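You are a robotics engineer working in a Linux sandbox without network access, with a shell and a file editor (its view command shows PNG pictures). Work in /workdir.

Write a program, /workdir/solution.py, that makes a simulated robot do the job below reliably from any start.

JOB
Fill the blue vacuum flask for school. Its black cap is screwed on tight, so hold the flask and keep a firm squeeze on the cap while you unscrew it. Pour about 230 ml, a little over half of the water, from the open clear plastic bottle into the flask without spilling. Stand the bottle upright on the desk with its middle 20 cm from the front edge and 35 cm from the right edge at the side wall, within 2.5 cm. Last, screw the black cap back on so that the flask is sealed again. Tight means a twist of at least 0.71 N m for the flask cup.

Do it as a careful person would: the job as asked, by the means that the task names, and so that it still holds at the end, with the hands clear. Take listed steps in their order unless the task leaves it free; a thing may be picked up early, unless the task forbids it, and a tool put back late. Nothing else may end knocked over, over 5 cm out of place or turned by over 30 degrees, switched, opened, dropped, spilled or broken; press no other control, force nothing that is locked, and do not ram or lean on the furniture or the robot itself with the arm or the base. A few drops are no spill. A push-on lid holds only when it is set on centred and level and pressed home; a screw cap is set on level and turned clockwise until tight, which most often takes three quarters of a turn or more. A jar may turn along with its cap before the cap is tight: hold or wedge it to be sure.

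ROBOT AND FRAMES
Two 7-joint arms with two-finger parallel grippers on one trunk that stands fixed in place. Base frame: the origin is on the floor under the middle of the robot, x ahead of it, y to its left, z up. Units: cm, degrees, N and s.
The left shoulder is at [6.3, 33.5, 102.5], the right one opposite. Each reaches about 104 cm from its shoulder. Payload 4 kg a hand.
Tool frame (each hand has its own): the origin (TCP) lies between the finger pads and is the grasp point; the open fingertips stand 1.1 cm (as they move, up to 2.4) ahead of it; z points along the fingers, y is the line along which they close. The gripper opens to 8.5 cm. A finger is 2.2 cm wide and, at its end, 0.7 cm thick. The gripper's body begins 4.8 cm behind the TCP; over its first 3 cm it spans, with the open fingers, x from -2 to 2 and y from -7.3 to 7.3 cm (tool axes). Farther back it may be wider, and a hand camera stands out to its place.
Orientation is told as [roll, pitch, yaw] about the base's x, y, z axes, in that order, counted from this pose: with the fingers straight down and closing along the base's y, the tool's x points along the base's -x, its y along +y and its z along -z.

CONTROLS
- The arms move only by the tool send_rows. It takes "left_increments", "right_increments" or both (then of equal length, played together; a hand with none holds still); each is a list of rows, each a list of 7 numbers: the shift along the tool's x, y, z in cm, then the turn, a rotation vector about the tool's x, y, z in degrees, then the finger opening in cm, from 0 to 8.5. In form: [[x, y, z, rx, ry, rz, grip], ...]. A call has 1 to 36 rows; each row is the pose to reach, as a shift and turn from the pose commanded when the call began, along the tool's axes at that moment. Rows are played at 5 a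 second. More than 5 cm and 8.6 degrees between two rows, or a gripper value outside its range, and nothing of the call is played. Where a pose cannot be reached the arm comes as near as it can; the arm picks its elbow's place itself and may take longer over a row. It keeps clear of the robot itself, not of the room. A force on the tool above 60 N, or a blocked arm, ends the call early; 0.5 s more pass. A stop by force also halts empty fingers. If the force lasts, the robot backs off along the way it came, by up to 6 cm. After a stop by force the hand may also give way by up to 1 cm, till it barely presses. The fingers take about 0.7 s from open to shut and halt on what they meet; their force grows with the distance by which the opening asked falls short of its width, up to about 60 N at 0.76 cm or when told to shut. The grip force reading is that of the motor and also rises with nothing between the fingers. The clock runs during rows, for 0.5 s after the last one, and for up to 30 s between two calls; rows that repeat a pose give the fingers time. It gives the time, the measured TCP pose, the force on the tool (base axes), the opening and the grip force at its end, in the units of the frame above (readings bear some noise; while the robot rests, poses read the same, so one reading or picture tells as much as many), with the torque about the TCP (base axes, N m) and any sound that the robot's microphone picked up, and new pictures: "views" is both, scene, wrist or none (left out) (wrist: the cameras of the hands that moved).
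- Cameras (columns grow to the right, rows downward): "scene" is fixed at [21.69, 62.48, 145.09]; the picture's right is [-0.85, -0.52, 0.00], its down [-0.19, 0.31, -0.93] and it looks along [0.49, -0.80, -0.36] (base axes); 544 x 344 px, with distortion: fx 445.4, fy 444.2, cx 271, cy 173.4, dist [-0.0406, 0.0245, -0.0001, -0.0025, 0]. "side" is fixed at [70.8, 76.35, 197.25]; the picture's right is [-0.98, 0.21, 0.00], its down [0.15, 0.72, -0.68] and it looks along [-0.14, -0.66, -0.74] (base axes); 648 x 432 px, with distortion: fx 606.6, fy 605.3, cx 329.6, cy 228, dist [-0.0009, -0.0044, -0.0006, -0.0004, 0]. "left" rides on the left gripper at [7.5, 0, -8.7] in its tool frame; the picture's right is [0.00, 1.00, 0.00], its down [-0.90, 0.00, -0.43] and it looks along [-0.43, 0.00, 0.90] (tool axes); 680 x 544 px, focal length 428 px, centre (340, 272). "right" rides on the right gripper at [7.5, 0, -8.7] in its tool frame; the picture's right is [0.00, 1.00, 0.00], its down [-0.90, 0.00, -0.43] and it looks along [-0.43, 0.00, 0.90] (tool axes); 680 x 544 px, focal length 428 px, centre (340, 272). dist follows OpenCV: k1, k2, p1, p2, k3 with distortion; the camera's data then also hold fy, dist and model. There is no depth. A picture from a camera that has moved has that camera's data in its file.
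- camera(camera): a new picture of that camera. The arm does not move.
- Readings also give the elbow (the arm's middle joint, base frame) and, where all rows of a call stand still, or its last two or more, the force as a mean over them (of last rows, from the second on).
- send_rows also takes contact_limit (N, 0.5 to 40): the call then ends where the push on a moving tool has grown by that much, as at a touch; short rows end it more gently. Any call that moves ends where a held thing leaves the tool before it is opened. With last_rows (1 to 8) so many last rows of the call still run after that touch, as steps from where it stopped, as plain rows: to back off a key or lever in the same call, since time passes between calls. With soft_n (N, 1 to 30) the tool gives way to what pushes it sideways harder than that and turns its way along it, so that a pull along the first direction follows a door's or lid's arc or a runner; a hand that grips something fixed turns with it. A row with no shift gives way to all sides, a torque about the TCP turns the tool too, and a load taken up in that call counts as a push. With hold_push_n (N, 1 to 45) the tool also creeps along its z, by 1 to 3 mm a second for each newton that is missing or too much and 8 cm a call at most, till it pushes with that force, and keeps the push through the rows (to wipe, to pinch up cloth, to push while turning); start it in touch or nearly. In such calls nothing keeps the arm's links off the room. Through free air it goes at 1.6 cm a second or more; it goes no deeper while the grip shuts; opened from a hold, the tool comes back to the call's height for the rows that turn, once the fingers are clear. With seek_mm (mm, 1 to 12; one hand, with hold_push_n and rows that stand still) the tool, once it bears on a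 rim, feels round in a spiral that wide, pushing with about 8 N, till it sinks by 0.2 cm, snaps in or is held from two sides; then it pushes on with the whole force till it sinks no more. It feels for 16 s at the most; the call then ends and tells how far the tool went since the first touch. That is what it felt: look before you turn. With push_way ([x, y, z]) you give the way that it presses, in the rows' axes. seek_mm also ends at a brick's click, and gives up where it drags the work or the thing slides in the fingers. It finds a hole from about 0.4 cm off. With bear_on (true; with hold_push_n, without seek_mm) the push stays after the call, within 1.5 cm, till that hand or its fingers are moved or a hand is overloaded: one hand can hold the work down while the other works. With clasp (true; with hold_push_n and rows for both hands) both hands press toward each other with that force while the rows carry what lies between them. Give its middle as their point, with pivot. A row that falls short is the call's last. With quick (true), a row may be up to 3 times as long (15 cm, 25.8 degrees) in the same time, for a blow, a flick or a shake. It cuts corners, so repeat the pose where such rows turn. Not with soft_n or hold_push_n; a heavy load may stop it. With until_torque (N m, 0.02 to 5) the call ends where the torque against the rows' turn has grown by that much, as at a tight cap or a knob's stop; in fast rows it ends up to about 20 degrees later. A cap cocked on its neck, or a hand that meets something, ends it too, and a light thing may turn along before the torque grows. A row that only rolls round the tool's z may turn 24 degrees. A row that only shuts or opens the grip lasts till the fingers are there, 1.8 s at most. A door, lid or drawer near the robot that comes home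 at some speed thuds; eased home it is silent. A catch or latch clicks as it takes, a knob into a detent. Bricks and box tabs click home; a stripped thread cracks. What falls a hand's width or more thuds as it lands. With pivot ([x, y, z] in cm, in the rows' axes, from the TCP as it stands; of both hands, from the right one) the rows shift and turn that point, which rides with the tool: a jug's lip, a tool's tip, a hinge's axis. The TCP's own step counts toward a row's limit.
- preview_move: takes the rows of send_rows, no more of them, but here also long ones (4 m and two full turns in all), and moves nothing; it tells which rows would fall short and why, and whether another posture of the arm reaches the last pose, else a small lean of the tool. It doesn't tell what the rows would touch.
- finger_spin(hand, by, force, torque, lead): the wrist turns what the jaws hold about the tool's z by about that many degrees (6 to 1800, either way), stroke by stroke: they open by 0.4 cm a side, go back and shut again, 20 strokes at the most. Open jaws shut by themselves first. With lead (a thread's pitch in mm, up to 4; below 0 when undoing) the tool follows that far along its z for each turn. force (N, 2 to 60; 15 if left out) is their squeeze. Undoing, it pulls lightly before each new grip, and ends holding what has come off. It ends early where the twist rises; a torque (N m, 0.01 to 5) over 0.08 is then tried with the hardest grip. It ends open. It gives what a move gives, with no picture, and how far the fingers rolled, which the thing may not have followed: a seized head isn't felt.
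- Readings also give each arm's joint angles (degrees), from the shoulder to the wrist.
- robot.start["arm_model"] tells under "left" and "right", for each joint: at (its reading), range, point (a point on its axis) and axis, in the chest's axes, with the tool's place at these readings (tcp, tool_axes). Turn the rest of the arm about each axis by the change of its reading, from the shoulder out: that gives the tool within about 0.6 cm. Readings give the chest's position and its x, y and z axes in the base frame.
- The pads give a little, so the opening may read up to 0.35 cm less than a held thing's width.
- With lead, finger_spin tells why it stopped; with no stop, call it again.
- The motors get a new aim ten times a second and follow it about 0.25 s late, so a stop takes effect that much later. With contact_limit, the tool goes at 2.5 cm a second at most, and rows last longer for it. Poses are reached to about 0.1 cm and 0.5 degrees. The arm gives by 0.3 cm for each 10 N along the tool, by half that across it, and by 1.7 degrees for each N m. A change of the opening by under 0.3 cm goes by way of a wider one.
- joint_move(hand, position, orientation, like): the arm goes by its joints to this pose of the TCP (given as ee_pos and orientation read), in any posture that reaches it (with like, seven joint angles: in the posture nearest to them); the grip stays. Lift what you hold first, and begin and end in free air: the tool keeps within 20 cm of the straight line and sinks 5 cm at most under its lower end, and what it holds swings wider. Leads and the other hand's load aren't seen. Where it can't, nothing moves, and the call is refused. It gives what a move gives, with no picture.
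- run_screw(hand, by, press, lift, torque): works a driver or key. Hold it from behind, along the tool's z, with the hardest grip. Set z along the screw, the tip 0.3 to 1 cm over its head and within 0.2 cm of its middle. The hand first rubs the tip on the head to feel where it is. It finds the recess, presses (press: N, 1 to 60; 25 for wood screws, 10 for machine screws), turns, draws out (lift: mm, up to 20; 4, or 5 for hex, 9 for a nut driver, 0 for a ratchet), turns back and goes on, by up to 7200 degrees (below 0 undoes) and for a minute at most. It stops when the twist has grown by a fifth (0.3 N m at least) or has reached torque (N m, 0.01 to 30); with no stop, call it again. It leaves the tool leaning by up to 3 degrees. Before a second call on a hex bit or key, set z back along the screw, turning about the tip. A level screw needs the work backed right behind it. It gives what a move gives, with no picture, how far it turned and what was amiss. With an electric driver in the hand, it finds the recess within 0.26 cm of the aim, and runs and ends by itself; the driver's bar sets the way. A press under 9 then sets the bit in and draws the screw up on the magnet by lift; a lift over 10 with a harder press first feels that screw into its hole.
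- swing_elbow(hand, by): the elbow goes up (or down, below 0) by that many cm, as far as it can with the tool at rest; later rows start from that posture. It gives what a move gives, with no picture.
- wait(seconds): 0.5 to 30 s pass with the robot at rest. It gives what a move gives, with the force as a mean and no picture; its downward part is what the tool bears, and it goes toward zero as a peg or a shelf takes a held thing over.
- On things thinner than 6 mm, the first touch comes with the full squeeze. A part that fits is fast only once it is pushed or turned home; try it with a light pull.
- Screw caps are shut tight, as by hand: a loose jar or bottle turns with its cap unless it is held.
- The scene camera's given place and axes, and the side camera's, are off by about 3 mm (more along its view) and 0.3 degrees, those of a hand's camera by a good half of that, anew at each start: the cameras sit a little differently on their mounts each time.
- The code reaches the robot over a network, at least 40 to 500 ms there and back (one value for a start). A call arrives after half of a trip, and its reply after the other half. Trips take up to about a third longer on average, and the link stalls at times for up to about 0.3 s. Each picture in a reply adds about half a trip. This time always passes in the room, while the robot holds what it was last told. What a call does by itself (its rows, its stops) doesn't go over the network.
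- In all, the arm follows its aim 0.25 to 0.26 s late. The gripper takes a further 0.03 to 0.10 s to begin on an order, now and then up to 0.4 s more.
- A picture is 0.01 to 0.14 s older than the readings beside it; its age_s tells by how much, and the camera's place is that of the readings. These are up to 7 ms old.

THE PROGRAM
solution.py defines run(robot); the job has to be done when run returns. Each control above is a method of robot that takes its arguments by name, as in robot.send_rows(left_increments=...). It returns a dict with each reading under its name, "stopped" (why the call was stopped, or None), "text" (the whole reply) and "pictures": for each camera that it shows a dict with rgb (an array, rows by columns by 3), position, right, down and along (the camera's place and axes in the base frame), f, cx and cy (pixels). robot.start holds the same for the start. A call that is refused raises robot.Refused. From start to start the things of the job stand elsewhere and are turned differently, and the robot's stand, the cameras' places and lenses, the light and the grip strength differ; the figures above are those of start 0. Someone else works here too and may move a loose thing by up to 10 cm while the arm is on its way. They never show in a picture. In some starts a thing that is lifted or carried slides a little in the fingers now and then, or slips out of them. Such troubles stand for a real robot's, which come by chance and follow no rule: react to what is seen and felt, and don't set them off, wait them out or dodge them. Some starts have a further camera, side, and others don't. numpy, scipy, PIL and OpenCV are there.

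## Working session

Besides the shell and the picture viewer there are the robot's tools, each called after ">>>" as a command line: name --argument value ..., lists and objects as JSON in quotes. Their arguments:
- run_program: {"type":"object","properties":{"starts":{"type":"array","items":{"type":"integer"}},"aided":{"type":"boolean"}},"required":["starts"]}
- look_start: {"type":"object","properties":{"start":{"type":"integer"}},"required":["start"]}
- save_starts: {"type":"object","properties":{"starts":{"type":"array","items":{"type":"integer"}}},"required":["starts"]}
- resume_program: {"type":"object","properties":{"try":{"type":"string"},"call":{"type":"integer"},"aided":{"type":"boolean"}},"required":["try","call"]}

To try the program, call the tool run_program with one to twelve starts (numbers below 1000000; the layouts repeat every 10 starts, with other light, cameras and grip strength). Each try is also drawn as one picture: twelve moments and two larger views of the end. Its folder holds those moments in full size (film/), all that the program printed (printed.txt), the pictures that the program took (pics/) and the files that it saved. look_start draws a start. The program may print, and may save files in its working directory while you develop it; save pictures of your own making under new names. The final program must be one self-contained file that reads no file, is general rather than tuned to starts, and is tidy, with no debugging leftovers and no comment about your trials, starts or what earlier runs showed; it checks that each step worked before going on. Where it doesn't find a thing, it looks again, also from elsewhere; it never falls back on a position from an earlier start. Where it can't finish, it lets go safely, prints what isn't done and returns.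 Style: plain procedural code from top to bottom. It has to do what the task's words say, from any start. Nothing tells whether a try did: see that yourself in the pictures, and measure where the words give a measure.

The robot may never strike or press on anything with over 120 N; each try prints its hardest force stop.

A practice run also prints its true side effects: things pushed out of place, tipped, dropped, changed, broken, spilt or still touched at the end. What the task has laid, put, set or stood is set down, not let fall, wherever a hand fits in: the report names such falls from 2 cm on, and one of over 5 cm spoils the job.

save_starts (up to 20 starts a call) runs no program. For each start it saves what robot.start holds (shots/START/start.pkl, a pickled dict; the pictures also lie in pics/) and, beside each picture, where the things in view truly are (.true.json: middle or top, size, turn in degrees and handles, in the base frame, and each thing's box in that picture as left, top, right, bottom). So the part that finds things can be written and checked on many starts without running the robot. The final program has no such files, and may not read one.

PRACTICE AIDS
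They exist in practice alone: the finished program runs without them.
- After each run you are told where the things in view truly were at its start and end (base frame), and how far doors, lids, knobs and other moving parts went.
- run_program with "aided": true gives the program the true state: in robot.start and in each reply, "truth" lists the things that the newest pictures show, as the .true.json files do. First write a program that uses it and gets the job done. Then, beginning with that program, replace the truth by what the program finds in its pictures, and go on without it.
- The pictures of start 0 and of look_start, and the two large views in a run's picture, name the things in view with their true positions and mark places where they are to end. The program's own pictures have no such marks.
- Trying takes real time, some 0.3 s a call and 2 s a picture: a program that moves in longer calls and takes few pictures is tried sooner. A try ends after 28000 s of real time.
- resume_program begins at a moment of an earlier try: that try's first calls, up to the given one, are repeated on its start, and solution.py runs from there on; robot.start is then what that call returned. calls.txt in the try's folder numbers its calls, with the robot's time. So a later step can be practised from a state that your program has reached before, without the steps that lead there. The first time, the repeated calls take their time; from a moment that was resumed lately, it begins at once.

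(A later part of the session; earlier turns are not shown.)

>>> run_program --starts '[40,41,43,46]' --aided true

```text
start 40: the program ran to its end; ended at 403 s after 173 calls; force stops 0; side effects: spilled 235 ml or g; something was spilt; picture: runs/016_start40/film.png
truly, at the start (base frame, cm): vacuum flask middle [77.4, 8.8, 90.6], turned 146.0 degrees; water bottle middle [74.8, -1.1, 88.6], turned -179.0 degrees; desk front strip top [70.5, 19.0, 78.0], turned -90.0 degrees
truly, at the end (base frame, cm): vacuum flask middle [77.4, 8.6, 90.6], turned 144.0 degrees; water bottle middle [77.0, -15.1, 88.6], turned 153.0 degrees; desk front strip top [70.5, 19.0, 78.0], turned -90.0 degrees; second light switch rocker middle [18.6, -48.6, 129.3], turned to 7.0 degrees (shut -7.0, open 7.0)
truly, parts that move: backpack zip pull turns from 0 (shut) to 175 (open) degrees: 24.9 at the start, 24.9 to 24.9 on the way, 24.9 at the end; document case lid turns from 0 (shut) to 175 (open) degrees: -0 at the start, -0 to -0 on the way, -0 at the end; top drawer unit drawer slides from 0 (shut) to 445 (open) mm: 0 at the start, 0 to 0 on the way, 0 at the end; dark brown magazine cover turns from 0 (shut) to 180 (open) degrees: -0 at the start, -0 to -0 on the way, -0 at the end; white basketball magazine cover turns from 0 (shut) to 180 (open) degrees: -0 at the start, -0 to -0 on the way, -0 at the end; navy magazine cover turns from 0 (shut) to 180 (open) degrees: -0 at the start, -0 to -0 on the way, -0 at the end; magazine with the red title cover turns from 0 (shut) to 180 (open) degrees: -0 at the start, -0 to -0 on the way, -0 at the end; thick reading book cover turns from 0 (shut) to 180 (open) degrees: -0 at the start, -0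 to -0 on the way, -0 at the end
The cap is off after 405 degrees.
252 ml are in the flask.
The cap is tight after 415 degrees, with 1.00 N m.
The job is done.
real 1509

start 41: the program ran to its end; ended at 391 s after 166 calls; force stops 0; side effects: none; picture: runs/016_start41/film.png
truly, at the start (base frame, cm): vacuum flask middle [60.0, -3.9, 90.6], turned -22.0 degrees; water bottle middle [54.6, -23.1, 88.6], turned -8.0 degrees; desk front strip top [60.5, 14.0, 78.0], turned -90.0 degrees; flask cup middle [60.0, -3.9, 101.2], turned -22.0 degrees; light switch rocker middle [11.3, -53.6, 129.3], turned to 7.0 degrees (shut -7.0, open 7.0); second light switch rocker middle [8.6, -53.6, 129.3], turned to 7.0 degrees (shut -7.0, open 7.0)
truly, at the end (base frame, cm): vacuum flask middle [60.0, -3.9, 90.6], turned -22.0 degrees; water bottle middle [67.2, -19.9, 88.6], turned 27.0 degrees; desk front strip top [60.5, 14.0, 78.0], turned -90.0 degrees; light switch rocker middle [11.3, -53.6, 129.3], turned to 7.0 degrees (shut -7.0, open 7.0); second light switch rocker middle [8.6, -53.6, 129.3], turned to 7.0 degrees (shut -7.0, open 7.0); flask cup middle [60.0, -3.9, 101.2], turned 13.0 degrees
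truly, parts that move: light switch rocker turns from -7 (shut) to 7 (open) degrees: 7 at the start, 7 to 7 on the way, 7 at the end; second light switch rocker turns from -7 (shut) to 7 (open) degrees: 7 at the start, 7 to 7 on the way, 7 at the end; backpack zip pull turns from 0 (shut) to 175 (open) degrees: 24.9 at the start, 24.9 to 24.9 on the way, 24.9 at the end; document case lid turns from 0 (shut) to 175 (open) degrees: -0 at the start, -0 to -0 on the way, -0 at the end; top drawer unit drawer slides from 0 (shut) to 445 (open) mm: 0 at the start, 0 to 0 on the way, 0 at the end; dark brown magazine cover turns from 0 (shut) to 180 (open) degrees: -0 at the start, -0 to -0 on the way, -0 at the end; white basketball magazine cover turns from 0 (shut) to 180 (open) degrees: -0 at the start, -0 to -0 on the way, -0 at the end; navy magazine cover turns from 0 (shut) to 180 (open) degrees: -0 at the start, -0 to -0 on the way, -0 at the end
The cap is off after 390 degrees.
231 ml are in the flask.
The cap is tight after 352 degrees, with 1.05 N m.
The job is done.
real 1367

start 43: the program ran to its end; ended at 415 s after 185 calls; force stops 0; side effects: spilled 241 ml or g; something was spilt; picture: runs/016_start43/film.png
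truly, at the start (base frame, cm): vacuum flask middle [77.6, 15.9, 90.6], turned 110.0 degrees; water bottle middle [74.7, -26.4, 88.6], turned 44.0 degrees; desk front strip top [65.5, 19.0, 78.0], turned -90.0 degrees; light switch rocker middle [16.3, -48.6, 129.3], turned to 7.0 degrees (shut -7.0, open 7.0); second light switch rocker middle [13.6, -48.6, 129.3], turned to 7.0 degrees (shut -7.0, open 7.0)
truly, at the end (base frame, cm): vacuum flask middle [77.6, 15.7, 90.6], turned 107.0 degrees; water bottle middle [71.5, -15.2, 88.6], turned 40.0 degrees; desk front strip top [65.5, 19.0, 78.0], turned -90.0 degrees; light switch rocker middle [16.3, -48.6, 129.3], turned to 7.0 degrees (shut -7.0, open 7.0); second light switch rocker middle [13.6, -48.6, 129.3], turned to 7.0 degrees (shut -7.0, open 7.0)
truly, parts that move: light switch rocker turns from -7 (shut) to 7 (open) degrees: 7 at the start, 7 to 7 on the way, 7 at the end; second light switch rocker turns from -7 (shut) to 7 (open) degrees: 7 at the start, 7 to 7 on the way, 7 at the end; backpack zip pull turns from 0 (shut) to 175 (open) degrees: 24.9 at the start, 24.9 to 24.9 on the way, 24.9 at the end; document case lid turns from 0 (shut) to 175 (open) degrees: -0 at the start, -0 to -0 on the way, -0 at the end; top drawer unit drawer slides from 0 (shut) to 445 (open) mm: 0 at the start, 0 to 0 on the way, 0 at the end; dark brown magazine cover turns from 0 (shut) to 180 (open) degrees: -0 at the start, -0 to -0 on the way, -0 at the end; white basketball magazine cover turns from 0 (shut) to 180 (open) degrees: -0 at the start, -0 to -0 on the way, -0 at the end; navy magazine cover turns from 0 (shut) to 180 (open) degrees: -0 at the start, -0 to -0 on the way, -0 at the end
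The cap is off after 416 degrees.
Setback: the bottle is no longer where it was.
244 ml are in the flask.
The cap is tight after 360 degrees, with 1.03 N m.
The job is done.
real 1524

start 46: the program crashed; ended at 205 s after 79 calls; force stops 0; side effects: water bottle is still touched; picture: runs/016_start46/film.png
truly, at the start (base frame, cm): vacuum flask middle [54.9, 21.0, 90.6], turned 104.0 degrees; water bottle middle [54.7, -16.7, 88.6], turned 155.0 degrees; desk front strip top [60.5, 19.0, 78.0], turned -90.0 degrees; flask cup middle [54.9, 21.0, 101.2], turned 104.0 degrees
truly, at the end (base frame, cm): vacuum flask middle [54.8, 21.0, 90.6], turned 103.0 degrees; water bottle middle [53.3, 6.2, 97.1], turned -162.0 degrees; desk front strip top [60.5, 19.0, 78.0], turned -90.0 degrees; flask cup middle [64.8, 8.2, 81.3], turned 166.0 degrees; backpack zip pull middle [85.4, 17.2, 85.8], turned to 24.9 degrees (shut 0.0, open 175.0); backpack zip slider middle [85.7, 15.5, 84.7], turned -78.0 degrees; lid middle [56.0, -25.0, 78.6], turned -90.0 degrees; mug middle [68.3, 42.2, 82.7], turned -90.0 degrees
truly, parts that move: second light switch rocker turns from -7 (shut) to 7 (open) degrees: 7 at the start, 7 to 7 on the way, 7 at the end; backpack zip pull turns from 0 (shut) to 175 (open) degrees: 24.9 at the start, 24.9 to 24.9 on the way, 24.9 at the end; document case lid turns from 0 (shut) to 175 (open) degrees: -0 at the start, -0 to -0 on the way, -0 at the end; green exercise book cover turns from 0 (shut) to 180 (open) degrees: -0 at the start, -0 to -0 on the way, -0 at the end; top drawer unit drawer slides from 0 (shut) to 445 (open) mm: 0 at the start, 0 to 0 on the way, 0 at the end
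The cap is off after 448 degrees.
Traceback (most recent call last):
  File "solution.py", line 919, in pour
    tilt_to(62, 6)
    ~~~~~~~^^^^^^^
  File "solution.py", line 911, in tilt_to
    stopped = play(job, hand, [pour_pose(flask, way, angle, mouth) for angle in tilts])
  File "solution.py", line 652, in play
    job['reading'] = job['robot'].send_rows(**{f'{hand}_increments': rows}, **options)
                     ~~~~~~~~~~~~~~~~~~~~~~^^^^^^^^^^^^^^^^^^^^^^^^^^^^^^^^^^^^^^^^^^^
  File "solution.py", line 1102, in call
    r = getattr(s._r, name)(**k)
Refused: row 1 steps farther than a row can; nothing moved

During handling of the above exception, another exception occurred:

Traceback (most recent call last):
  File "solution.py", line 1124, in run
    _run(_R(robot)); _b.print('real', round(_time.time() - _t0))
    ~~~~^^^^^^^^^^^
  File "solution.py", line 1076, in run
    steps[0][1](job)
    ~~~~~~~~~~~^^^^^
  File "solution.py", line 959, in move_bottle
    pour(job, way)
    ~~~~^^^^^^^^^^
  File "solution.py", line 943, in pour
    tilt_to(0, 7)
    ~~~~~~~^^^^^^
  File "solution.py", line 911, in tilt_to
    stopped = play(job, hand, [pour_pose(flask, way, angle, mouth) for angle in tilts])
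  File "solution.py", line 652, in play
    job['reading'] = job['robot'].send_rows(**{f'{hand}_increments': rows}, **options)
                     ~~~~~~~~~~~~~~~~~~~~~~^^^^^^^^^^^^^^^^^^^^^^^^^^^^^^^^^^^^^^^^^^^
  File "solution.py", line 1102, in call
    r = getattr(s._r, name)(**k)
Refused: row 1 steps farther than a row can; nothing moved
```

```bash
cd /workdir && ls && wc -l src/*.py && cat src/a_head.py src/b_kin.py
```

```text
build.sh
dev
pics
runs
shots
solution.py
src
start0
   75 src/a_head.py
  136 src/b_kin.py
  244 src/c_plan.py
  152 src/d_move.py
  169 src/e_see.py
  307 src/f_job.py
 1083 total
"""Fills the vacuum flask from the water bottle, stands the bottle at its place and seals the flask.

Lengths are in cm, angles in degrees, forces in N, all in the robot's base frame.
A pose is [x, y, z, yaw, pitch, tilt, roll]: the fingers head towards yaw and dip by pitch with the
camera uppermost; tilt leans the hand about its level heading and roll turns it about the fingers.
"""
import cv2
import numpy as np
from scipy.ndimage import map_coordinates
from scipy.spatial.transform import Rotation

# The job
POUR_ML = 230.0
GOAL_FROM_FRONT, GOAL_FROM_RIGHT = 20.0, 35.0
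POUR_SHORTFALL = 18.0
GOAL_TOLERANCE = 1.5
SEAL_TORQUE = 0.95

# The things; heights count from the desk top, outlines are (height, radius) pairs
DESK_Z = 78.0
DESK_FREE_DEPTH, DESK_WIDTH, CLUTTER_HEIGHT, SEAM_WIDTH = 31.0, 135.0, 15.0, 0.6
FLASK_RADIUS, FLASK_RIM = 3.8, 25.3
CAP_RADIUS, CAP_HEIGHT, CAP_SEAT = 3.65, 6.6, 19.9
BOTTLE_RADIUS, BOTTLE_HEIGHT, LIP_RADIUS = 3.2, 21.3, 1.2
BULK = {'flask': [(3.9, 26.6)], 'bottle': [(3.3, 15.5), (1.9, 21.4)], 'cap': [(4.5, 7.4)],
        'mug': [(7.5, 9.6)], 'lid': [(1.8, 1.5)]}

CAP_OUTLINE = [(0.0, 3.57), (5.72, 3.44), (6.28, 3.24), (6.5, 2.72), (6.6, 2.0)]
RING_HEIGHT = 19.98
# What a thing's edges look like: outline, colour, and whether it has more (1), less (-1) or either (0) of it
EDGES = {'flask': [([(1.2, 3.8), (19.2, 3.8)], 'blue', 1)],
         'neck': [([(25.15, 2.73)], 'blue', 1), ([(25.3, 2.5)], 'blue', -1)],
         'bottle': [([(RING_HEIGHT - 0.17, 1.53), (RING_HEIGHT + 0.17, 1.53)], 'yellow', 1)],
         'cap': [(CAP_OUTLINE, 'dark', 0)],
         'mug': [([(0.5, 3.8), (9.3, 4.1)], 'cream', 1)]}
CLEAR_STEP = {'blue': 0.07, 'yellow': 0.08, 'dark': 0.14, 'cream': 0.025}
FINGER_AREA = np.array([[0, 544], [0, 415], [50, 405], [135, 322], [205, 322], [205, 410], [150, 544]])

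GRIP_WIDTH = {'flask': 7.4, 'cap': 7.25, 'bottle': 6.0}
THREAD_PITCH = 0.3
ML_PER_NEWTON = 101.9
# The bottle, tilted by this much, keeps this weight, and loses so much more with each further degree
BRIM_TILT, BRIM_WEIGHT, WEIGHT_PER_DEGREE = 79.0, 4.12, 0.21

# The grasps
OPEN, SHUT = 8.5, 0.0
CAP_GRIP_HEIGHT, BOTTLE_GRIP_HEIGHT = 4.0, 12.0
STANDOFF = 10.0
TRAVEL_Z = DESK_Z + 40.0
CAP_CARRY_Z = DESK_Z + FLASK_RIM + CAP_GRIP_HEIGHT + 2.5

# The robot
SIDE = {'left': 1, 'right': -1}
OTHER = {'left': 'right', 'right': 'left'}
SHOULDER = np.array([6.0, 33.0, 102.5])
UPPER_ARM, FOREARM, WRIST_TO_TCP = 42.1, 31.45, 30.95
MAST_XY, MAST_RADIUS = np.array([-6.0, 0.0]), 5.0
HAND_BALLS = np.array(
    [[0, s * y, z, r] for s in (-1, 1) for y, z, r in [(4.7, 0.1, 1.2), (4.9, -1.8, 1.3), (5.1, -4.2, 2.2), (4.9, -7.2, 2.4)]]
    + [[5.6, s * 2.4, -14.3, 2.6] for s in (-1, 1)]
    + [[8.0, 0, -9.6, 2.4], [5.0, 0, -9.6, 2.2], [-3.6, 0, -10.0, 2.4], [0, 0, -8.5, 3.8], [0, 0, -12.5, 4.1],
       [0, 0, -17.0, 4.6], [0, 0, -22.0, 4.6], [0, 0, -26.5, 4.7], [0, 0, -31.0, 5.4]])
UP = np.array([0.0, 0.0, 1.0])
LEVEL_TOOL = np.array([[0.0, 0.0, 1.0], [0.0, -1.0, 0.0], [1.0, 0.0, 0.0]])
DOWNWARD_TOOL = np.diag([-1.0, 1.0, -1.0])


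class Setback(Exception):
    """A step did not work; the scene has to be looked at anew."""


class Stuck(Exception):
    """The job cannot be finished."""


# ---------------------------------------------------------------- poses and arms

def norm(v):
    return np.linalg.norm(v, axis=-1)


def unit(v):
    return v / np.maximum(norm(v), 1e-9)[..., None]


def heading(yaw):
    return np.stack([np.cos(np.radians(yaw)), np.sin(np.radians(yaw))], -1)


def spin(axis, angle):
    """Rotation matrices about one axis."""
    k = np.cross(np.eye(3), axis)
    a = np.radians(angle)[..., None, None]
    return np.eye(3) + np.sin(a) * k + (1 - np.cos(a)) * (k @ k)


def pose_at(xy, z, yaw, pitch, tilt=0.0, roll=0.0):
    xy = np.asarray(xy, float)
    return np.stack(np.broadcast_arrays(xy[..., 0], xy[..., 1], z, yaw, pitch, tilt, roll), -1)


def changed(pose, **values):
    pose = pose.copy()
    for name, value in values.items():
        pose[..., ('x', 'y', 'z', 'yaw', 'pitch', 'tilt', 'roll').index(name)] = value
    return pose


def shifted(pose, shift):
    pose = pose.copy()
    pose[..., :np.shape(shift)[-1]] += shift
    return pose


def load_axes(pose):
    """Axes of a thing that was gripped upright: ahead, left and along its own axis."""
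    return spin(UP, pose[..., 3]) @ spin([1, 0, 0], pose[..., 5])


def tool_axes(pose):
    return load_axes(pose) @ spin([0, 1, 0], pose[..., 4]) @ LEVEL_TOOL @ spin(UP, pose[..., 6])


def backed(pose, distance=STANDOFF):
    return shifted(pose, -distance * tool_axes(pose)[..., 2])


def between(start, end, cm, deg):
    """Poses from start (left out) to end, in steps of at most cm and deg."""
    way = end - start
    steps = max(1, int(np.ceil(max(np.max(norm(way[..., :3])) / cm, np.max(np.abs(way[..., 3:]).sum(-1)) / deg))))
    return [start + way * k / steps for k in range(1, steps + 1)]


def read_arms(start):
    """The arm models in the base frame."""
    chest, axes = np.array(start['chest position']), np.array(start['chest axes'])
    return {hand: {'at': np.array(m['at']), 'range': np.array(m['range']),
                   'point': chest + np.array(m['point']) @ axes, 'axis': unit(np.array(m['axis']) @ axes),
                   'tcp': chest + np.array(m['tcp']) @ axes, 'tool': (np.array(m['tool_axes']) @ axes).T}
            for hand, m in start['arm_model'].items() if hand in SIDE}


def chain(arm, joints):
    """TCP, tool axes, joint points and joint axes for rows of joint angles."""
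    turn, shift = np.tile(np.eye(3), (len(joints), 1, 1)), np.zeros((len(joints), 3))
    points, axes = [], []
    for i in range(7):
        points.append(turn @ arm['point'][i] + shift)
        axes.append(turn @ arm['axis'][i])
        turn = turn @ spin(arm['axis'][i], joints[:, i] - arm['at'][i])
        shift = points[-1] - turn @ arm['point'][i]
    return turn @ arm['tcp'] + shift, turn @ arm['tool'], np.stack(points, 1), np.stack(axes, 1)


def follow(arm, joints, pose):
    """Joint angles after the least joint motion to a nearby pose, and how far short they fall."""
    wanted = tool_axes(pose)
    for _ in range(2):
        tcp, tool, points, axes = chain(arm, joints)
        jacobian = np.concatenate([np.cross(axes, tcp[:, None] - points) / 100, axes], -1)
        error = np.concatenate([(pose[:, :3] - tcp) / 100, np.cross(tool, wanted, axis=1).sum(-1) / 2], -1)
        damped = jacobian.transpose(0, 2, 1) @ jacobian + 1e-4 * np.eye(6)
        joints = joints + np.degrees((jacobian @ np.linalg.solve(damped, error[..., None]))[..., 0])
    return joints, 100 * norm(error[:, :3]) + 30 * norm(error[:, 3:])


def postures(hand, pose, swivel, flip):
    """Joint angles for poses, with the elbow swung aside from its highest place and the wrist flipped or not."""
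    mirror = np.array([1.0, SIDE[hand], 1.0])
    tool = tool_axes(pose) * mirror * mirror[:, None]
    to_wrist = pose[:, :3] * mirror - WRIST_TO_TCP * tool[:, :, 2] - SHOULDER
    span = np.clip(norm(to_wrist), UPPER_ARM - FOREARM + 1, UPPER_ARM + FOREARM - 0.1)[:, None]
    along = unit(to_wrist)
    above = unit(UP - along * along[:, 2:])
    outward = above * heading(swivel)[:, :1] + np.cross(above, along) * heading(swivel)[:, 1:]
    reach = (UPPER_ARM ** 2 - FOREARM ** 2 + span ** 2) / (2 * span)
    elbow = reach * along + np.sqrt(UPPER_ARM ** 2 - reach ** 2) * outward
    upper, fore = unit(elbow), unit(span * along - elbow)
    hinge = unit(np.cross(upper, fore))

    def ball_joint(matrix, flipped):
        bend = np.degrees(np.arccos(np.clip(matrix[:, 2, 2], -1, 1)))
        sign = np.where((matrix[:, 0, 2] < 0) != flipped, -1.0, 1.0)
        return (np.degrees(np.arctan2(sign * matrix[:, 1, 2], sign * matrix[:, 0, 2])), sign * bend,
                np.degrees(np.arctan2(sign * matrix[:, 2, 1], -sign * matrix[:, 2, 0])))

    q1, q2, q3 = ball_joint(np.stack([np.cross(hinge, upper), hinge, upper], -1), False)
    q5, q6, q7 = ball_joint(np.stack([np.cross(hinge, fore), hinge, fore], 1) @ tool * [-1, -1, 1], flip)
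    return np.stack([-q1, q2, q3, np.degrees(np.arccos((upper * fore).sum(-1))), q5, q6, q7], -1)


def arm_balls(arm, joints):
    """Balls (x, y, z, radius) that cover the hand and the arm."""
    tcp, tool, points, _ = chain(arm, joints)
    shoulder, elbow, wrist = points[:, 1:2], points[:, 3:4], points[:, 5:6]
    share = np.array([0.0, 0.2, 0.4, 0.6, 0.8])[:, None]
    centres = np.concatenate([tcp[:, None] + HAND_BALLS[:, :3] @ tool.transpose(0, 2, 1),
                              elbow + (wrist - elbow) * share, shoulder + (elbow - shoulder) * share,
                              shoulder - 12 * UP], 1)
    radii = np.concatenate([HAND_BALLS[:, 3], [7.0, 5.5, 5.0, 5.0, 5.0], [6.5, 5.5, 5.5, 5.5, 5.5], [5.5]])
    return np.concatenate([centres, np.broadcast_to(radii[:, None], (len(joints), len(radii), 1))], -1)


def load_balls(load, pose):
    """Balls that cover the thing in the hand."""
    sizes = np.array([(-0.7, 4.5)] if load == 'cap' else [(-9.5, 3.6), (-6, 3.5), (-2.5, 3.5), (1, 3.4), (4.5, 2.5), (8, 1.9)])
    axis = load_axes(pose)[:, None, :, 2]
    return np.concatenate([pose[:, None, :3] + axis * sizes[:, :1], np.ones((len(pose), 1, 1)) * sizes[:, 1:]], -1)
```

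```bash
cd /workdir && cat src/c_plan.py src/e_see.py
```

```text
# ---------------------------------------------------------------- planning
# A bundle is a dict of arrays with one row for each way of doing a step that is still in the running.

def on_desk(job, xy):
    """Distances from the desk's front edge and from its right edge."""
    return (np.asarray(xy)[..., :2] - job['corner']) @ job['desk_axes'].T


def from_desk(job, depth, across):
    return job['corner'] + np.stack(np.broadcast_arrays(depth, across), -1) @ job['desk_axes']


def gap_to_prism(sideways, above):
    return np.hypot(np.maximum(sideways, 0), np.maximum(above, 0)) + np.minimum(np.maximum(sideways, above), 0)


def gap_between(balls, others):
    a, b = balls[..., :3], others[..., :3]
    square = (a * a).sum(-1)[..., None] + (b * b).sum(-1)[..., None, :] - 2 * a @ np.swapaxes(b, -1, -2)
    return (np.sqrt(np.maximum(square, 0)) - balls[..., 3:] - others[..., None, :, 3]).min((-1, -2))


def gap_to_room(job, balls, skip=()):
    """How far each set of balls stays from the desk, the wall, the mast and the things."""
    xy, height = balls[..., :2], balls[..., 2] - DESK_Z
    depth, across = np.moveaxis(on_desk(job, xy), -1, 0)
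    gaps = [across - 3.0, norm(xy - MAST_XY) - MAST_RADIUS, gap_to_prism(DESK_FREE_DEPTH - depth, height - CLUTTER_HEIGHT)]
    if 'desk' not in skip:
        gaps.append(height + 1.5)
    for name, place in job['things'].items():
        if name not in skip:
            distance = norm(xy - place)
            gaps += [gap_to_prism(distance - radius, height - top) for radius, top in BULK[name]]
    return (np.min(gaps, 0) - balls[..., 3]).min(-1)


def joint_room(arm, joints):
    """The joints' distance from their limits, on the scale of a gap in cm."""
    low = np.maximum(arm['range'][:, 0], [-180, -180, -180, 14, -180, -180, -180])
    return np.minimum(joints - low, arm['range'][:, 1] - joints).min(-1) / 3


def rows_of(bundle, index):
    return {name: values[index] for name, values in bundle.items()}


def redraw(job, bundle, count, **ranges):
    """Multiplies the more promising ways and gives each new values drawn from the ranges."""
    size = len(bundle['cost'])
    if size:
        weight = 1 / (3 + bundle['cost'] - bundle['cost'].min())
        bundle = rows_of(bundle, job['dice'].choice(size, count, p=weight / weight.sum()))
    return {**bundle, **{name: job['dice'].uniform(low, high, count if size else 0) for name, (low, high) in ranges.items()}}


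def fresh_bundle(job, hand, count):
    """Ways for one hand while the other stays where it is."""
    other = arm_balls(job['arms'][OTHER[hand]], joints_now(job, OTHER[hand]))
    return {'cost': np.zeros(count), 'other': np.repeat(other, count, 0)}


def enter(job, hand, bundle, pose):
    """Starts each way at its pose in some posture, if the arm gets there freely from where it is."""
    arm, count = job['arms'][hand], len(pose)
    joints = postures(hand, pose, job['dice'].uniform(-50, 50, count), job['dice'].random(count) < 0.3)
    joints, short = follow(arm, joints, pose)
    bundle = rows_of({**bundle, 'pose': pose, 'joints': joints, 'posture': joints}, (short < 1) & (joint_room(arm, joints) > 2))
    return check_swing(job, hand, bundle)


def check_swing(job, hand, bundle):
    """Keeps the ways whose last posture and the arm's present one are freely joined by a swing of the joints."""
    arm, now, joints = job['arms'][hand], joints_now(job, hand), bundle['joints']
    start, end, room = chain(arm, now)[0], bundle['pose'][:, :3], 9.0
    for share in np.linspace(0.1, 1, 10):
        posture = now + (joints - now) * share
        balls, tcp = arm_balls(arm, posture), chain(arm, posture)[0]
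        room = np.minimum(room, np.min([gap_to_room(job, balls), gap_between(balls, bundle['other']),
                                        19 - norm(tcp - start - (end - start) * share),
                                        tcp[:, 2] - np.minimum(start[:, 2], end[:, 2]) + 5], 0))
    cost = bundle['cost'] + np.maximum(5 - room, 0) ** 2 + np.abs(joints - now).max(-1) / 60
    return rows_of({**bundle, 'cost': cost}, room > 1.5)


def extend(job, hand, bundle, poses, skip=(), load=None, load_skip=()):
    """Carries each way on through the poses; drops those that come too near anything and prices the rest."""
    if not len(bundle['cost']):
        return bundle
    arm, joints, at = job['arms'][hand], bundle['joints'], bundle['pose']
    room, rush = np.full(len(joints), 9.0), np.zeros(len(joints))
    for key in poses:
        for pose in between(at, key, 5.0, 14.0):
            moved, short = follow(arm, joints, pose)
            rush = np.maximum(rush, np.abs(moved - joints).max(-1))
            joints = moved
            balls = arm_balls(arm, joints)
            gaps = [room, gap_to_room(job, balls, (*skip, load)), gap_between(balls, bundle['other']) - 0.5,
                    joint_room(arm, joints), np.where(short < 2.5, 9, 0)]
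            if load:
                balls = load_balls(load, pose)
                gaps += [gap_to_room(job, balls, (*load_skip, load, 'desk')), gap_between(balls, bundle['other'])]
            room = np.min(gaps, 0)
        at = key
    cost = bundle['cost'] + np.maximum(5 - room, 0) ** 2 + np.maximum(rush - 20, 0) / 2
    return rows_of({**bundle, 'pose': at, 'joints': joints, 'cost': cost}, (room > job['least_gap']) & (rush < 45))


def best_way(bundles):
    """The cheapest way over both hands, as one row with its hand; None if there is none."""
    ways = [{**rows_of(b, np.argmin(b['cost'])), 'hand': hand} for hand, b in bundles.items() if len(b['cost'])]
    return min(ways, key=lambda way: way['cost'], default=None)


def side_grasp(xy, z, yaw, pitch, look_pitch):
    """Entry, standoff and grasp for taking an upright thing from the side."""
    grasp = pose_at(xy, z, yaw, pitch)
    return changed(backed(grasp), z=TRAVEL_Z, pitch=look_pitch), backed(grasp), grasp


def hold_poses(flask, way):
    return side_grasp(flask, DESK_Z + way['hold_height'], way['hold_yaw'], way['hold_pitch'], way['hold_look'])


def cap_poses(flask, way):
    """Entry, standoff and grasp for the cap on the flask, at the anticlockwise end of a stroke."""
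    grasp = pose_at(flask, DESK_Z + CAP_SEAT + CAP_GRIP_HEIGHT, way['cap_yaw'], way['cap_pitch'])
    return changed(backed(grasp), z=TRAVEL_Z), backed(grasp), grasp


def spot_pose(spot, way):
    return pose_at(spot, DESK_Z + CAP_GRIP_HEIGHT, way['spot_yaw'], way['cap_pitch'])


def plan_hold(job, holder, count):
    flask = job['things']['flask']
    ways = redraw(job, fresh_bundle(job, holder, 1), count, hold_yaw=(-100, 100), hold_pitch=(4, 24),
                  hold_height=(8, 12), hold_look=(18, 40))
    ways = enter(job, holder, ways, hold_poses(flask, ways)[0])
    ways = extend(job, holder, ways, hold_poses(flask, ways)[1:2])
    ways = extend(job, holder, ways, hold_poses(flask, ways)[2:], skip=['flask'])
    if len(ways['cost']):
        ways['hold_posture'], ways['other'] = ways['posture'], arm_balls(job['arms'][holder], ways['joints'])
    return ways


def plan_cap(job, hand, count):
    """Ways for one hand to turn the cap and move it between flask and desk while the other holds the flask."""
    flask = job['things']['flask']
    ways = redraw(job, plan_hold(job, OTHER[hand], count), 2 * count, cap_yaw=(-70, 130), cap_pitch=(36, 80), stroke=(45, 100))
    if not len(ways['cost']):
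        return ways
    ways['cost'] = ways['cost'] + 400 / ways['stroke']
    ways = enter(job, hand, ways, cap_poses(flask, ways)[0])
    _, near, grasp = cap_poses(flask, ways)
    swung = changed(grasp, yaw=ways['cap_yaw'] - ways['stroke'])
    ways = extend(job, hand, ways, [near, grasp, swung, grasp, changed(grasp, z=CAP_CARRY_Z)], skip=['flask'])
    ways = redraw(job, ways, 4 * count, spot_yaw=(-100, 100), spot_bearing=(0, 360), spot_distance=(12, 30))
    if 'cap' in job['things']:
        ways['spot'] = np.tile(job['things']['cap'], (len(ways['cost']), 1))
    else:
        ways['spot'] = flask + heading(ways['spot_bearing']) * ways['spot_distance'][:, None]
        ways = rows_of(ways, spot_room(job, ways['spot']) > 2)
        ways['cost'] = ways['cost'] + np.maximum(6 - spot_room(job, ways['spot']), 0) + ways['spot_distance'] / 6
    ways['cost'] = ways['cost'] + np.abs(ways['spot_yaw'] - ways['cap_yaw']) / 40
    ways = rows_of(ways, np.argsort(ways['cost'])[:count])
    down = spot_pose(ways['spot'], ways)
    ways = extend(job, hand, ways, [changed(down, z=CAP_CARRY_Z), down], load='cap', load_skip=['flask'])
    near = backed(spot_pose(ways['spot'], ways))
    return check_swing(job, hand, extend(job, hand, ways, [near, changed(near, z=TRAVEL_Z)], skip=['cap']))


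def spot_room(job, spots):
    """How much room the cap would have at these places on the desk."""
    depth, across = np.moveaxis(on_desk(job, spots), -1, 0)
    balls = np.concatenate([spots, np.tile([DESK_Z + 4, 5.0], (len(spots), 1))], -1)[:, None]
    return np.min([depth - 6, across - 20, gap_to_room(job, balls, ['desk']), norm(spots - job['goal']) - 12,
                   norm(spots - job['things']['bottle']) - 10], 0)


def bottle_poses(bottle, way):
    return side_grasp(bottle, DESK_Z + BOTTLE_GRIP_HEIGHT, way['bottle_yaw'], way['bottle_pitch'], way['bottle_look'])


def goal_poses(goal, way):
    return side_grasp(goal, DESK_Z + BOTTLE_GRIP_HEIGHT, way['goal_yaw'], way['bottle_pitch'], way['bottle_look'])


def pour_pose(flask, way, tilt, mouth=(0.0, 0.0, BOTTLE_HEIGHT - BOTTLE_GRIP_HEIGHT)):
    """The pose that tilts the bottle with its lip over the flask; mouth is given from the TCP in the load's axes."""
    side = np.sign(way['pour_side'])
    aside = np.interp(tilt, [0, 25, 50, 65], [13.5, 7.5, 2.5, 0.8])
    height = np.interp(tilt, [0, 50, 65, 78], [4.5, 4.5, 3.0, 2.0])
    lip = flask - heading(way['pour_yaw'] + 90 * side) * aside
    pose = pose_at(lip, DESK_Z + FLASK_RIM + height, way['pour_yaw'], way['bottle_pitch'], -side * tilt)
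    lip_from_tcp = np.array(mouth) + np.multiply.outer(side, [0, LIP_RADIUS, 0])
    return shifted(pose, -(load_axes(pose) @ lip_from_tcp[..., None])[..., 0])


def carry_poses(start, end, lift, bow):
    """Up, across in a bow and down again."""
    z = np.maximum(np.maximum(start[..., 2], end[..., 2]), DESK_Z + BOTTLE_GRIP_HEIGHT + lift)
    way = (end - start)[..., :2]
    middle = shifted((start + end) / 2, unit(way)[..., ::-1] * [-1, 1] * np.asarray(bow)[..., None])
    return [changed(start, z=z), changed(middle, z=z), changed(end, z=z), end]


def carry_cost(start, end, lift, bow):
    return (norm((end - start)[..., :2]) + np.abs(bow) + np.abs(end - start)[..., 3] / 2) / 15 + lift / 4


def plan_bottle(job, hand, count, pouring):
    """Ways for one hand to take the bottle, pour if that is still to do, and stand it at the goal."""
    flask, bottle, goal = job['things']['flask'], job['things']['bottle'], job['goal']
    ways = redraw(job, fresh_bundle(job, hand, 1), count, bottle_yaw=(-100, 100), bottle_pitch=(0, 14), bottle_look=(18, 40))
    ways = enter(job, hand, ways, bottle_poses(bottle, ways)[0])
    ways = extend(job, hand, ways, bottle_poses(bottle, ways)[1:2])
    ways = extend(job, hand, ways, bottle_poses(bottle, ways)[2:], skip=['bottle'])
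    if pouring:
        ways = redraw(job, ways, 2 * count, pour_yaw=(-70, 70), pour_side=(-1, 1), lift_in=(4, 32), bow_in=(-16, 16))
        ways['pour_yaw'] = ways['pour_yaw'] + ways['bottle_yaw']
        ways['cost'] = ways['cost'] + carry_cost(ways['pose'], pour_pose(flask, ways, 0), ways['lift_in'], ways['bow_in'])
        ways = extend(job, hand, ways, carry_poses(ways['pose'], pour_pose(flask, ways, 0), ways['lift_in'], ways['bow_in']), load='bottle')
        ways = extend(job, hand, ways, [pour_pose(flask, ways, tilt) for tilt in (25, 50, 75, 100, 75, 50, 25, 0)],
                      skip=['flask'], load='bottle', load_skip=['flask'])
    ways = redraw(job, ways, 2 * count, goal_yaw=(-70, 70), lift_out=(4, 32), bow_out=(-16, 16))
    ways['goal_yaw'] = ways['goal_yaw'] + ways['pose'][:, 3]
    stand = goal_poses(goal, ways)[2]
    ways['cost'] = ways['cost'] + carry_cost(ways['pose'], stand, ways['lift_out'], ways['bow_out'])
    ways = extend(job, hand, ways, carry_poses(ways['pose'], stand, ways['lift_out'], ways['bow_out']), load='bottle')
    return check_swing(job, hand, extend(job, hand, ways, goal_poses(goal, ways)[1::-1], skip=['bottle']))


def plan(job, what, planner, *details):
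    """The best way by either hand, searching more widely and accepting narrower gaps only when needed."""
    found = []
    for count, gap, good_enough in ((400, 1.2, 22), (900, 1.0, 55), (2000, 0.3, np.inf)):
        job['least_gap'] = gap
        way = best_way({hand: planner(job, hand, count, *details) for hand in SIDE})
        found += [way] if way else []
        if found and min(way['cost'] for way in found) < good_enough:
            return min(found, key=lambda way: way['cost'])
    raise Stuck(f'there is no free way to {what}')


# ---------------------------------------------------------------- seeing

def view_of(picture):
    """A hand camera's picture as colour maps, blank where the fingers are."""
    red, green, blue = np.moveaxis(cv2.GaussianBlur(picture['rgb'].astype(np.float32), (0, 0), 0.7), -1, 0)
    fingers = cv2.fillConvexPoly(np.zeros(red.shape, np.uint8), FINGER_AREA, 1)
    blank = np.where(fingers | fingers[:, ::-1], np.nan, 0).astype(np.float32)
    return {'at': np.array(picture['position']), 'axes': np.array([picture['right'], picture['down'], picture['along']]),
            'f': picture['f'], 'centre': np.array([picture['cx'], picture['cy']]) - 0.5,
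            'blue': (blue - red) / (blue + red + 20) + blank,
            'yellow': (np.minimum(red, 1.3 * green) - blue) / (red + blue + 20) + blank,
            'cream': (green - blue) / (green + blue + 20) + blank,
            'dark': -np.log(np.maximum(np.maximum(red, green), blue) + 12) + blank}


def project(view, points):
    local = (points - view['at']) @ view['axes'].T
    return view['centre'] + view['f'] * local[..., :2] / np.maximum(local[..., 2:], 0.5)


def sample(image, pixels):
    return map_coordinates(image, [pixels[..., 1], pixels[..., 0]], order=1, cval=np.nan)


def mean_seen(values, axis, least=0.5):
    """The mean of what is in view, or NaN where less than that share is."""
    seen = np.isfinite(values)
    return np.where(seen.mean(axis) >= least, np.nansum(values, axis) / np.maximum(seen.sum(axis), 1), np.nan)


def circle(height, radius, count=24):
    return np.column_stack([radius * heading(np.arange(count) * 360 / count), np.full(count, height)])


def at_height(xy, height=0.0):
    xy = np.asarray(xy, float)
    return np.concatenate([xy, np.full((*xy.shape[:-1], 1), DESK_Z + height)], -1)


def line_scores(views, starts, ends, across, widths):
    """For each view, the median brightness change across lines on the desk top, between offsets on either side."""
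    points = at_height(starts[:, None] + (ends - starts)[:, None] * np.linspace(0, 1, 60)[:, None])
    step = np.pad(across, ((0, 0), (0, 1)))[:, None]
    scores = []
    for view in views:
        change = sum(weight * sample(view['dark'], project(view, points + offset * step)) for offset, weight in widths)
        change = np.sort(change, -1)
        seen = np.isfinite(change).sum(-1)
        scores.append(np.where(seen >= 12, change[np.arange(len(change)), seen // 2], np.nan))
    return np.array(scores)


def find_desk(views):
    """The desk's front right corner and its axes, or None."""
    depth, angle = (grid.ravel() for grid in np.meshgrid(np.arange(36, 72, 0.2), np.arange(-10, 10.1, 0.25)))
    inward, along = heading(angle), heading(angle + 90)
    middle = inward * depth[:, None]
    steps = line_scores(views, middle - 45 * along, middle + 65 * along, inward,
                        [(-0.25, 0.5), (-0.7, 0.5), (0.25, -0.5), (0.7, -0.5)])
    front = np.argmax(np.nansum(np.clip(steps, -0.4, 0.4), 0))
    inward, along, middle = inward[front], along[front], middle[front]
    corners = middle + np.arange(-80, -36, 0.1)[:, None] * along
    seams = line_scores(views, corners + inward, corners + 30 * inward, np.tile(along, (len(corners), 1)),
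                        [(0.0, 1.0), (0.9, -0.5), (-0.9, -0.5)])
    seam = np.nansum(np.abs(seams), 0)
    if np.nansum(steps[:, front]) < 0.3 or seam.max() < 5 * np.median(seam[seam > 0]):
        return None
    return corners[np.argmax(seam)] - SEAM_WIDTH * along, np.array([inward, along])


def likeness(name, view, places):
    """How much each place on the desk looks like the thing, from about 0 to 1."""
    def look(image, offsets):
        return sample(image, project(view, at_height(places)[:, None] + offsets))

    def contrast(image, inside, outside):
        return mean_seen(look(image, inside), -1) - mean_seen(look(image, outside), -1, 0.3)

    def beyond_usual(colour, span):
        return np.clip((view[colour] - np.nanmedian(view[colour])) / span, -0.3, 1)

    if name == 'flask':
        facing = 3.0 * unit(view['at'][:2] - places)
        stripe = at_height(facing, -DESK_Z)[:, None] + np.concatenate([circle(h, 1.0, 3) for h in (1.5, 5, 9, 13, 17)])
        return mean_seen(look(np.clip((view['blue'] - 0.18) / 0.1, 0, 1), stripe), -1)
    if name == 'mug':
        return contrast(beyond_usual('cream', 0.05), np.concatenate([circle(9.0, 3.3, 12), circle(3.0, 3.0, 12)]), circle(5.0, 8.5))
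    if name == 'cap':
        inside = np.concatenate([circle(3.3, 2.6, 8), circle(3.3, 1.2, 4)])
        dark = np.clip(beyond_usual('dark', 0.6), 0, 1)
        return mean_seen(look(dark, inside), -1) - 1.3 * mean_seen(look(dark, circle(3.0, 7.0)), -1, 0.3)
    yellow = beyond_usual('yellow', 0.22)
    if name == 'lid':
        return contrast(yellow, circle(1.0, 0.8, 8), circle(1.0, 2.8, 8))
    ring = look(np.maximum(yellow, cv2.dilate(np.nan_to_num(yellow), np.ones((5, 5)))), circle(RING_HEIGHT, 1.45, 12))
    around = look(np.maximum(yellow, 0), np.concatenate([circle(RING_HEIGHT, 2.8, 12), circle(RING_HEIGHT, 0.3, 6)]))
    return mean_seen(ring, -1) - 1.5 * mean_seen(around, -1)


def search_desk(job, name, views):
    """Where on the free part of the desk the views agree best on a thing, or None."""
    step = 0.5 if name in ('bottle', 'lid') else 1.0
    places = from_desk(job, *np.meshgrid(np.arange(1, DESK_FREE_DEPTH + 3, step), np.arange(2, DESK_WIDTH, step))).reshape(-1, 2)
    if name == 'cap':
        places = places[np.min([norm(places - job['things'][other]) for other in ('flask', 'mug') if other in job['things']], 0) > 6]
    votes = np.array([likeness(name, view, places) for view in views])
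    mean = np.nansum(votes, 0) / np.maximum(np.isfinite(votes).sum(0), 2)
    score = (mean + np.sort(np.nan_to_num(votes), 0)[-2]) / 2
    return places[np.argmax(score)] if score.max() > (0.5 if name == 'cap' else 0.33) else None


def silhouette(view, outline, foot, axes, count=150):
    """Points along the edge of a round, convex thing as the view shows it, and the edge's outward normals."""
    points = foot + np.concatenate([circle(height, radius, 72) for height, radius in outline]) @ axes.T
    pixels = project(view, points)
    hull = cv2.convexHull(pixels.astype(np.float32), returnPoints=False)[:, 0]
    hull = np.append(hull, hull[0])
    sides = np.diff(pixels[hull], axis=0)
    lengths = np.concatenate([[0], np.cumsum(norm(sides))])
    stations = (np.arange(count) + 0.5) * lengths[-1] / count
    edge = np.column_stack([np.interp(stations, lengths, points[hull, k]) for k in range(3)])
    return edge, unit(sides[np.searchsorted(lengths, stations) - 1])[:, ::-1] * [1, -1]


def edge_misses(view, name, foot, axes, reach):
    """For points on a thing's expected edge: how a shift of the thing moves them across the edge, how far off the
    edge seen within reach is (both in cm at the thing), and how clear it is (0 to 1)."""
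    slopes, misses, clearness = [], [], []
    for outline, colour, sign in EDGES[name]:
        points, normals = silhouette(view, outline, foot, axes)
        pixels = project(view, points)
        keep = np.isfinite(sample(view[colour], pixels))
        if name == 'flask':
            cover = project(view, silhouette(view, CAP_OUTLINE, foot + (CAP_SEAT - 0.6) * UP, axes)[0]).astype(np.float32)
            keep &= [cv2.pointPolygonTest(cover, tuple(pixel), True) < -3 for pixel in pixels]
        points, normals, pixels = points[keep], normals[keep], pixels[keep]
        scale = view['f'] / np.maximum((points - view['at']) @ view['axes'][2], 1)
        offsets = np.maximum(reach * scale, 3)[:, None] * np.linspace(-1, 1, 61)
        line = pixels[:, None] + offsets[..., None] * normals[:, None]
        steps = sum(sample(view[colour], line - d * normals[:, None]) - sample(view[colour], line + d * normals[:, None])
                    for d in (0.8, 1.8)) / 2
        steps = np.nan_to_num(steps * sign if sign else np.abs(steps))
        best = np.argmax(steps * (1 - 0.5 * np.linspace(-1, 1, 61) ** 2), -1)[:, None]
        moved = np.stack([project(view, points + 0.01 * e) - pixels for e in np.eye(3)], -1) / 0.01
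        slopes.append((normals[..., None] * moved).sum(1) / scale[:, None])
        misses.append(np.take_along_axis(offsets, best, 1)[:, 0] / scale)
        clearness.append(np.clip(np.take_along_axis(steps, best, 1)[:, 0] / CLEAR_STEP[colour] - 0.5, 0, 1))
    return np.concatenate(slopes), np.concatenate(misses), np.concatenate(clearness)


def fit_edges(name, views, foot, axes=np.eye(3), reach=2.0, free=2):
    """Shifts a thing (on the level, or in all 3 ways) till its outline lies on the edges in the views.
    Gives its foot and, for each view, the share of its outline that was found there."""
    foot = np.array(foot, float)
    for width in reach * np.array([1, 1, 0.6, 0.35, 0.2, 0.15]):
        slopes, misses, clearness = (np.concatenate(part) for part in zip(*(edge_misses(view, name, foot, axes, width) for view in views)))
        slopes, shift = slopes[:, :free], np.zeros(free)
        for spread in (1, 0.5, 0.25, 0.15, 0.15):
            weight = clearness / (1 + ((misses - slopes @ shift) / max(spread * width, 0.04)) ** 2) ** 2
            shift = np.linalg.solve((slopes.T * weight) @ slopes + 0.05 * np.eye(free), (slopes.T * weight) @ misses)
        foot[:free] += shift
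    shares = []
    for view in views:
        _, misses, clearness = edge_misses(view, name, foot, axes, 0.5)
        close = np.abs(misses) < 0.1 + 0.004 * norm(foot - view['at'])
        shares.append(np.mean(clearness * close) if len(misses) > 20 else np.nan)
    return foot, np.array(shares)
```

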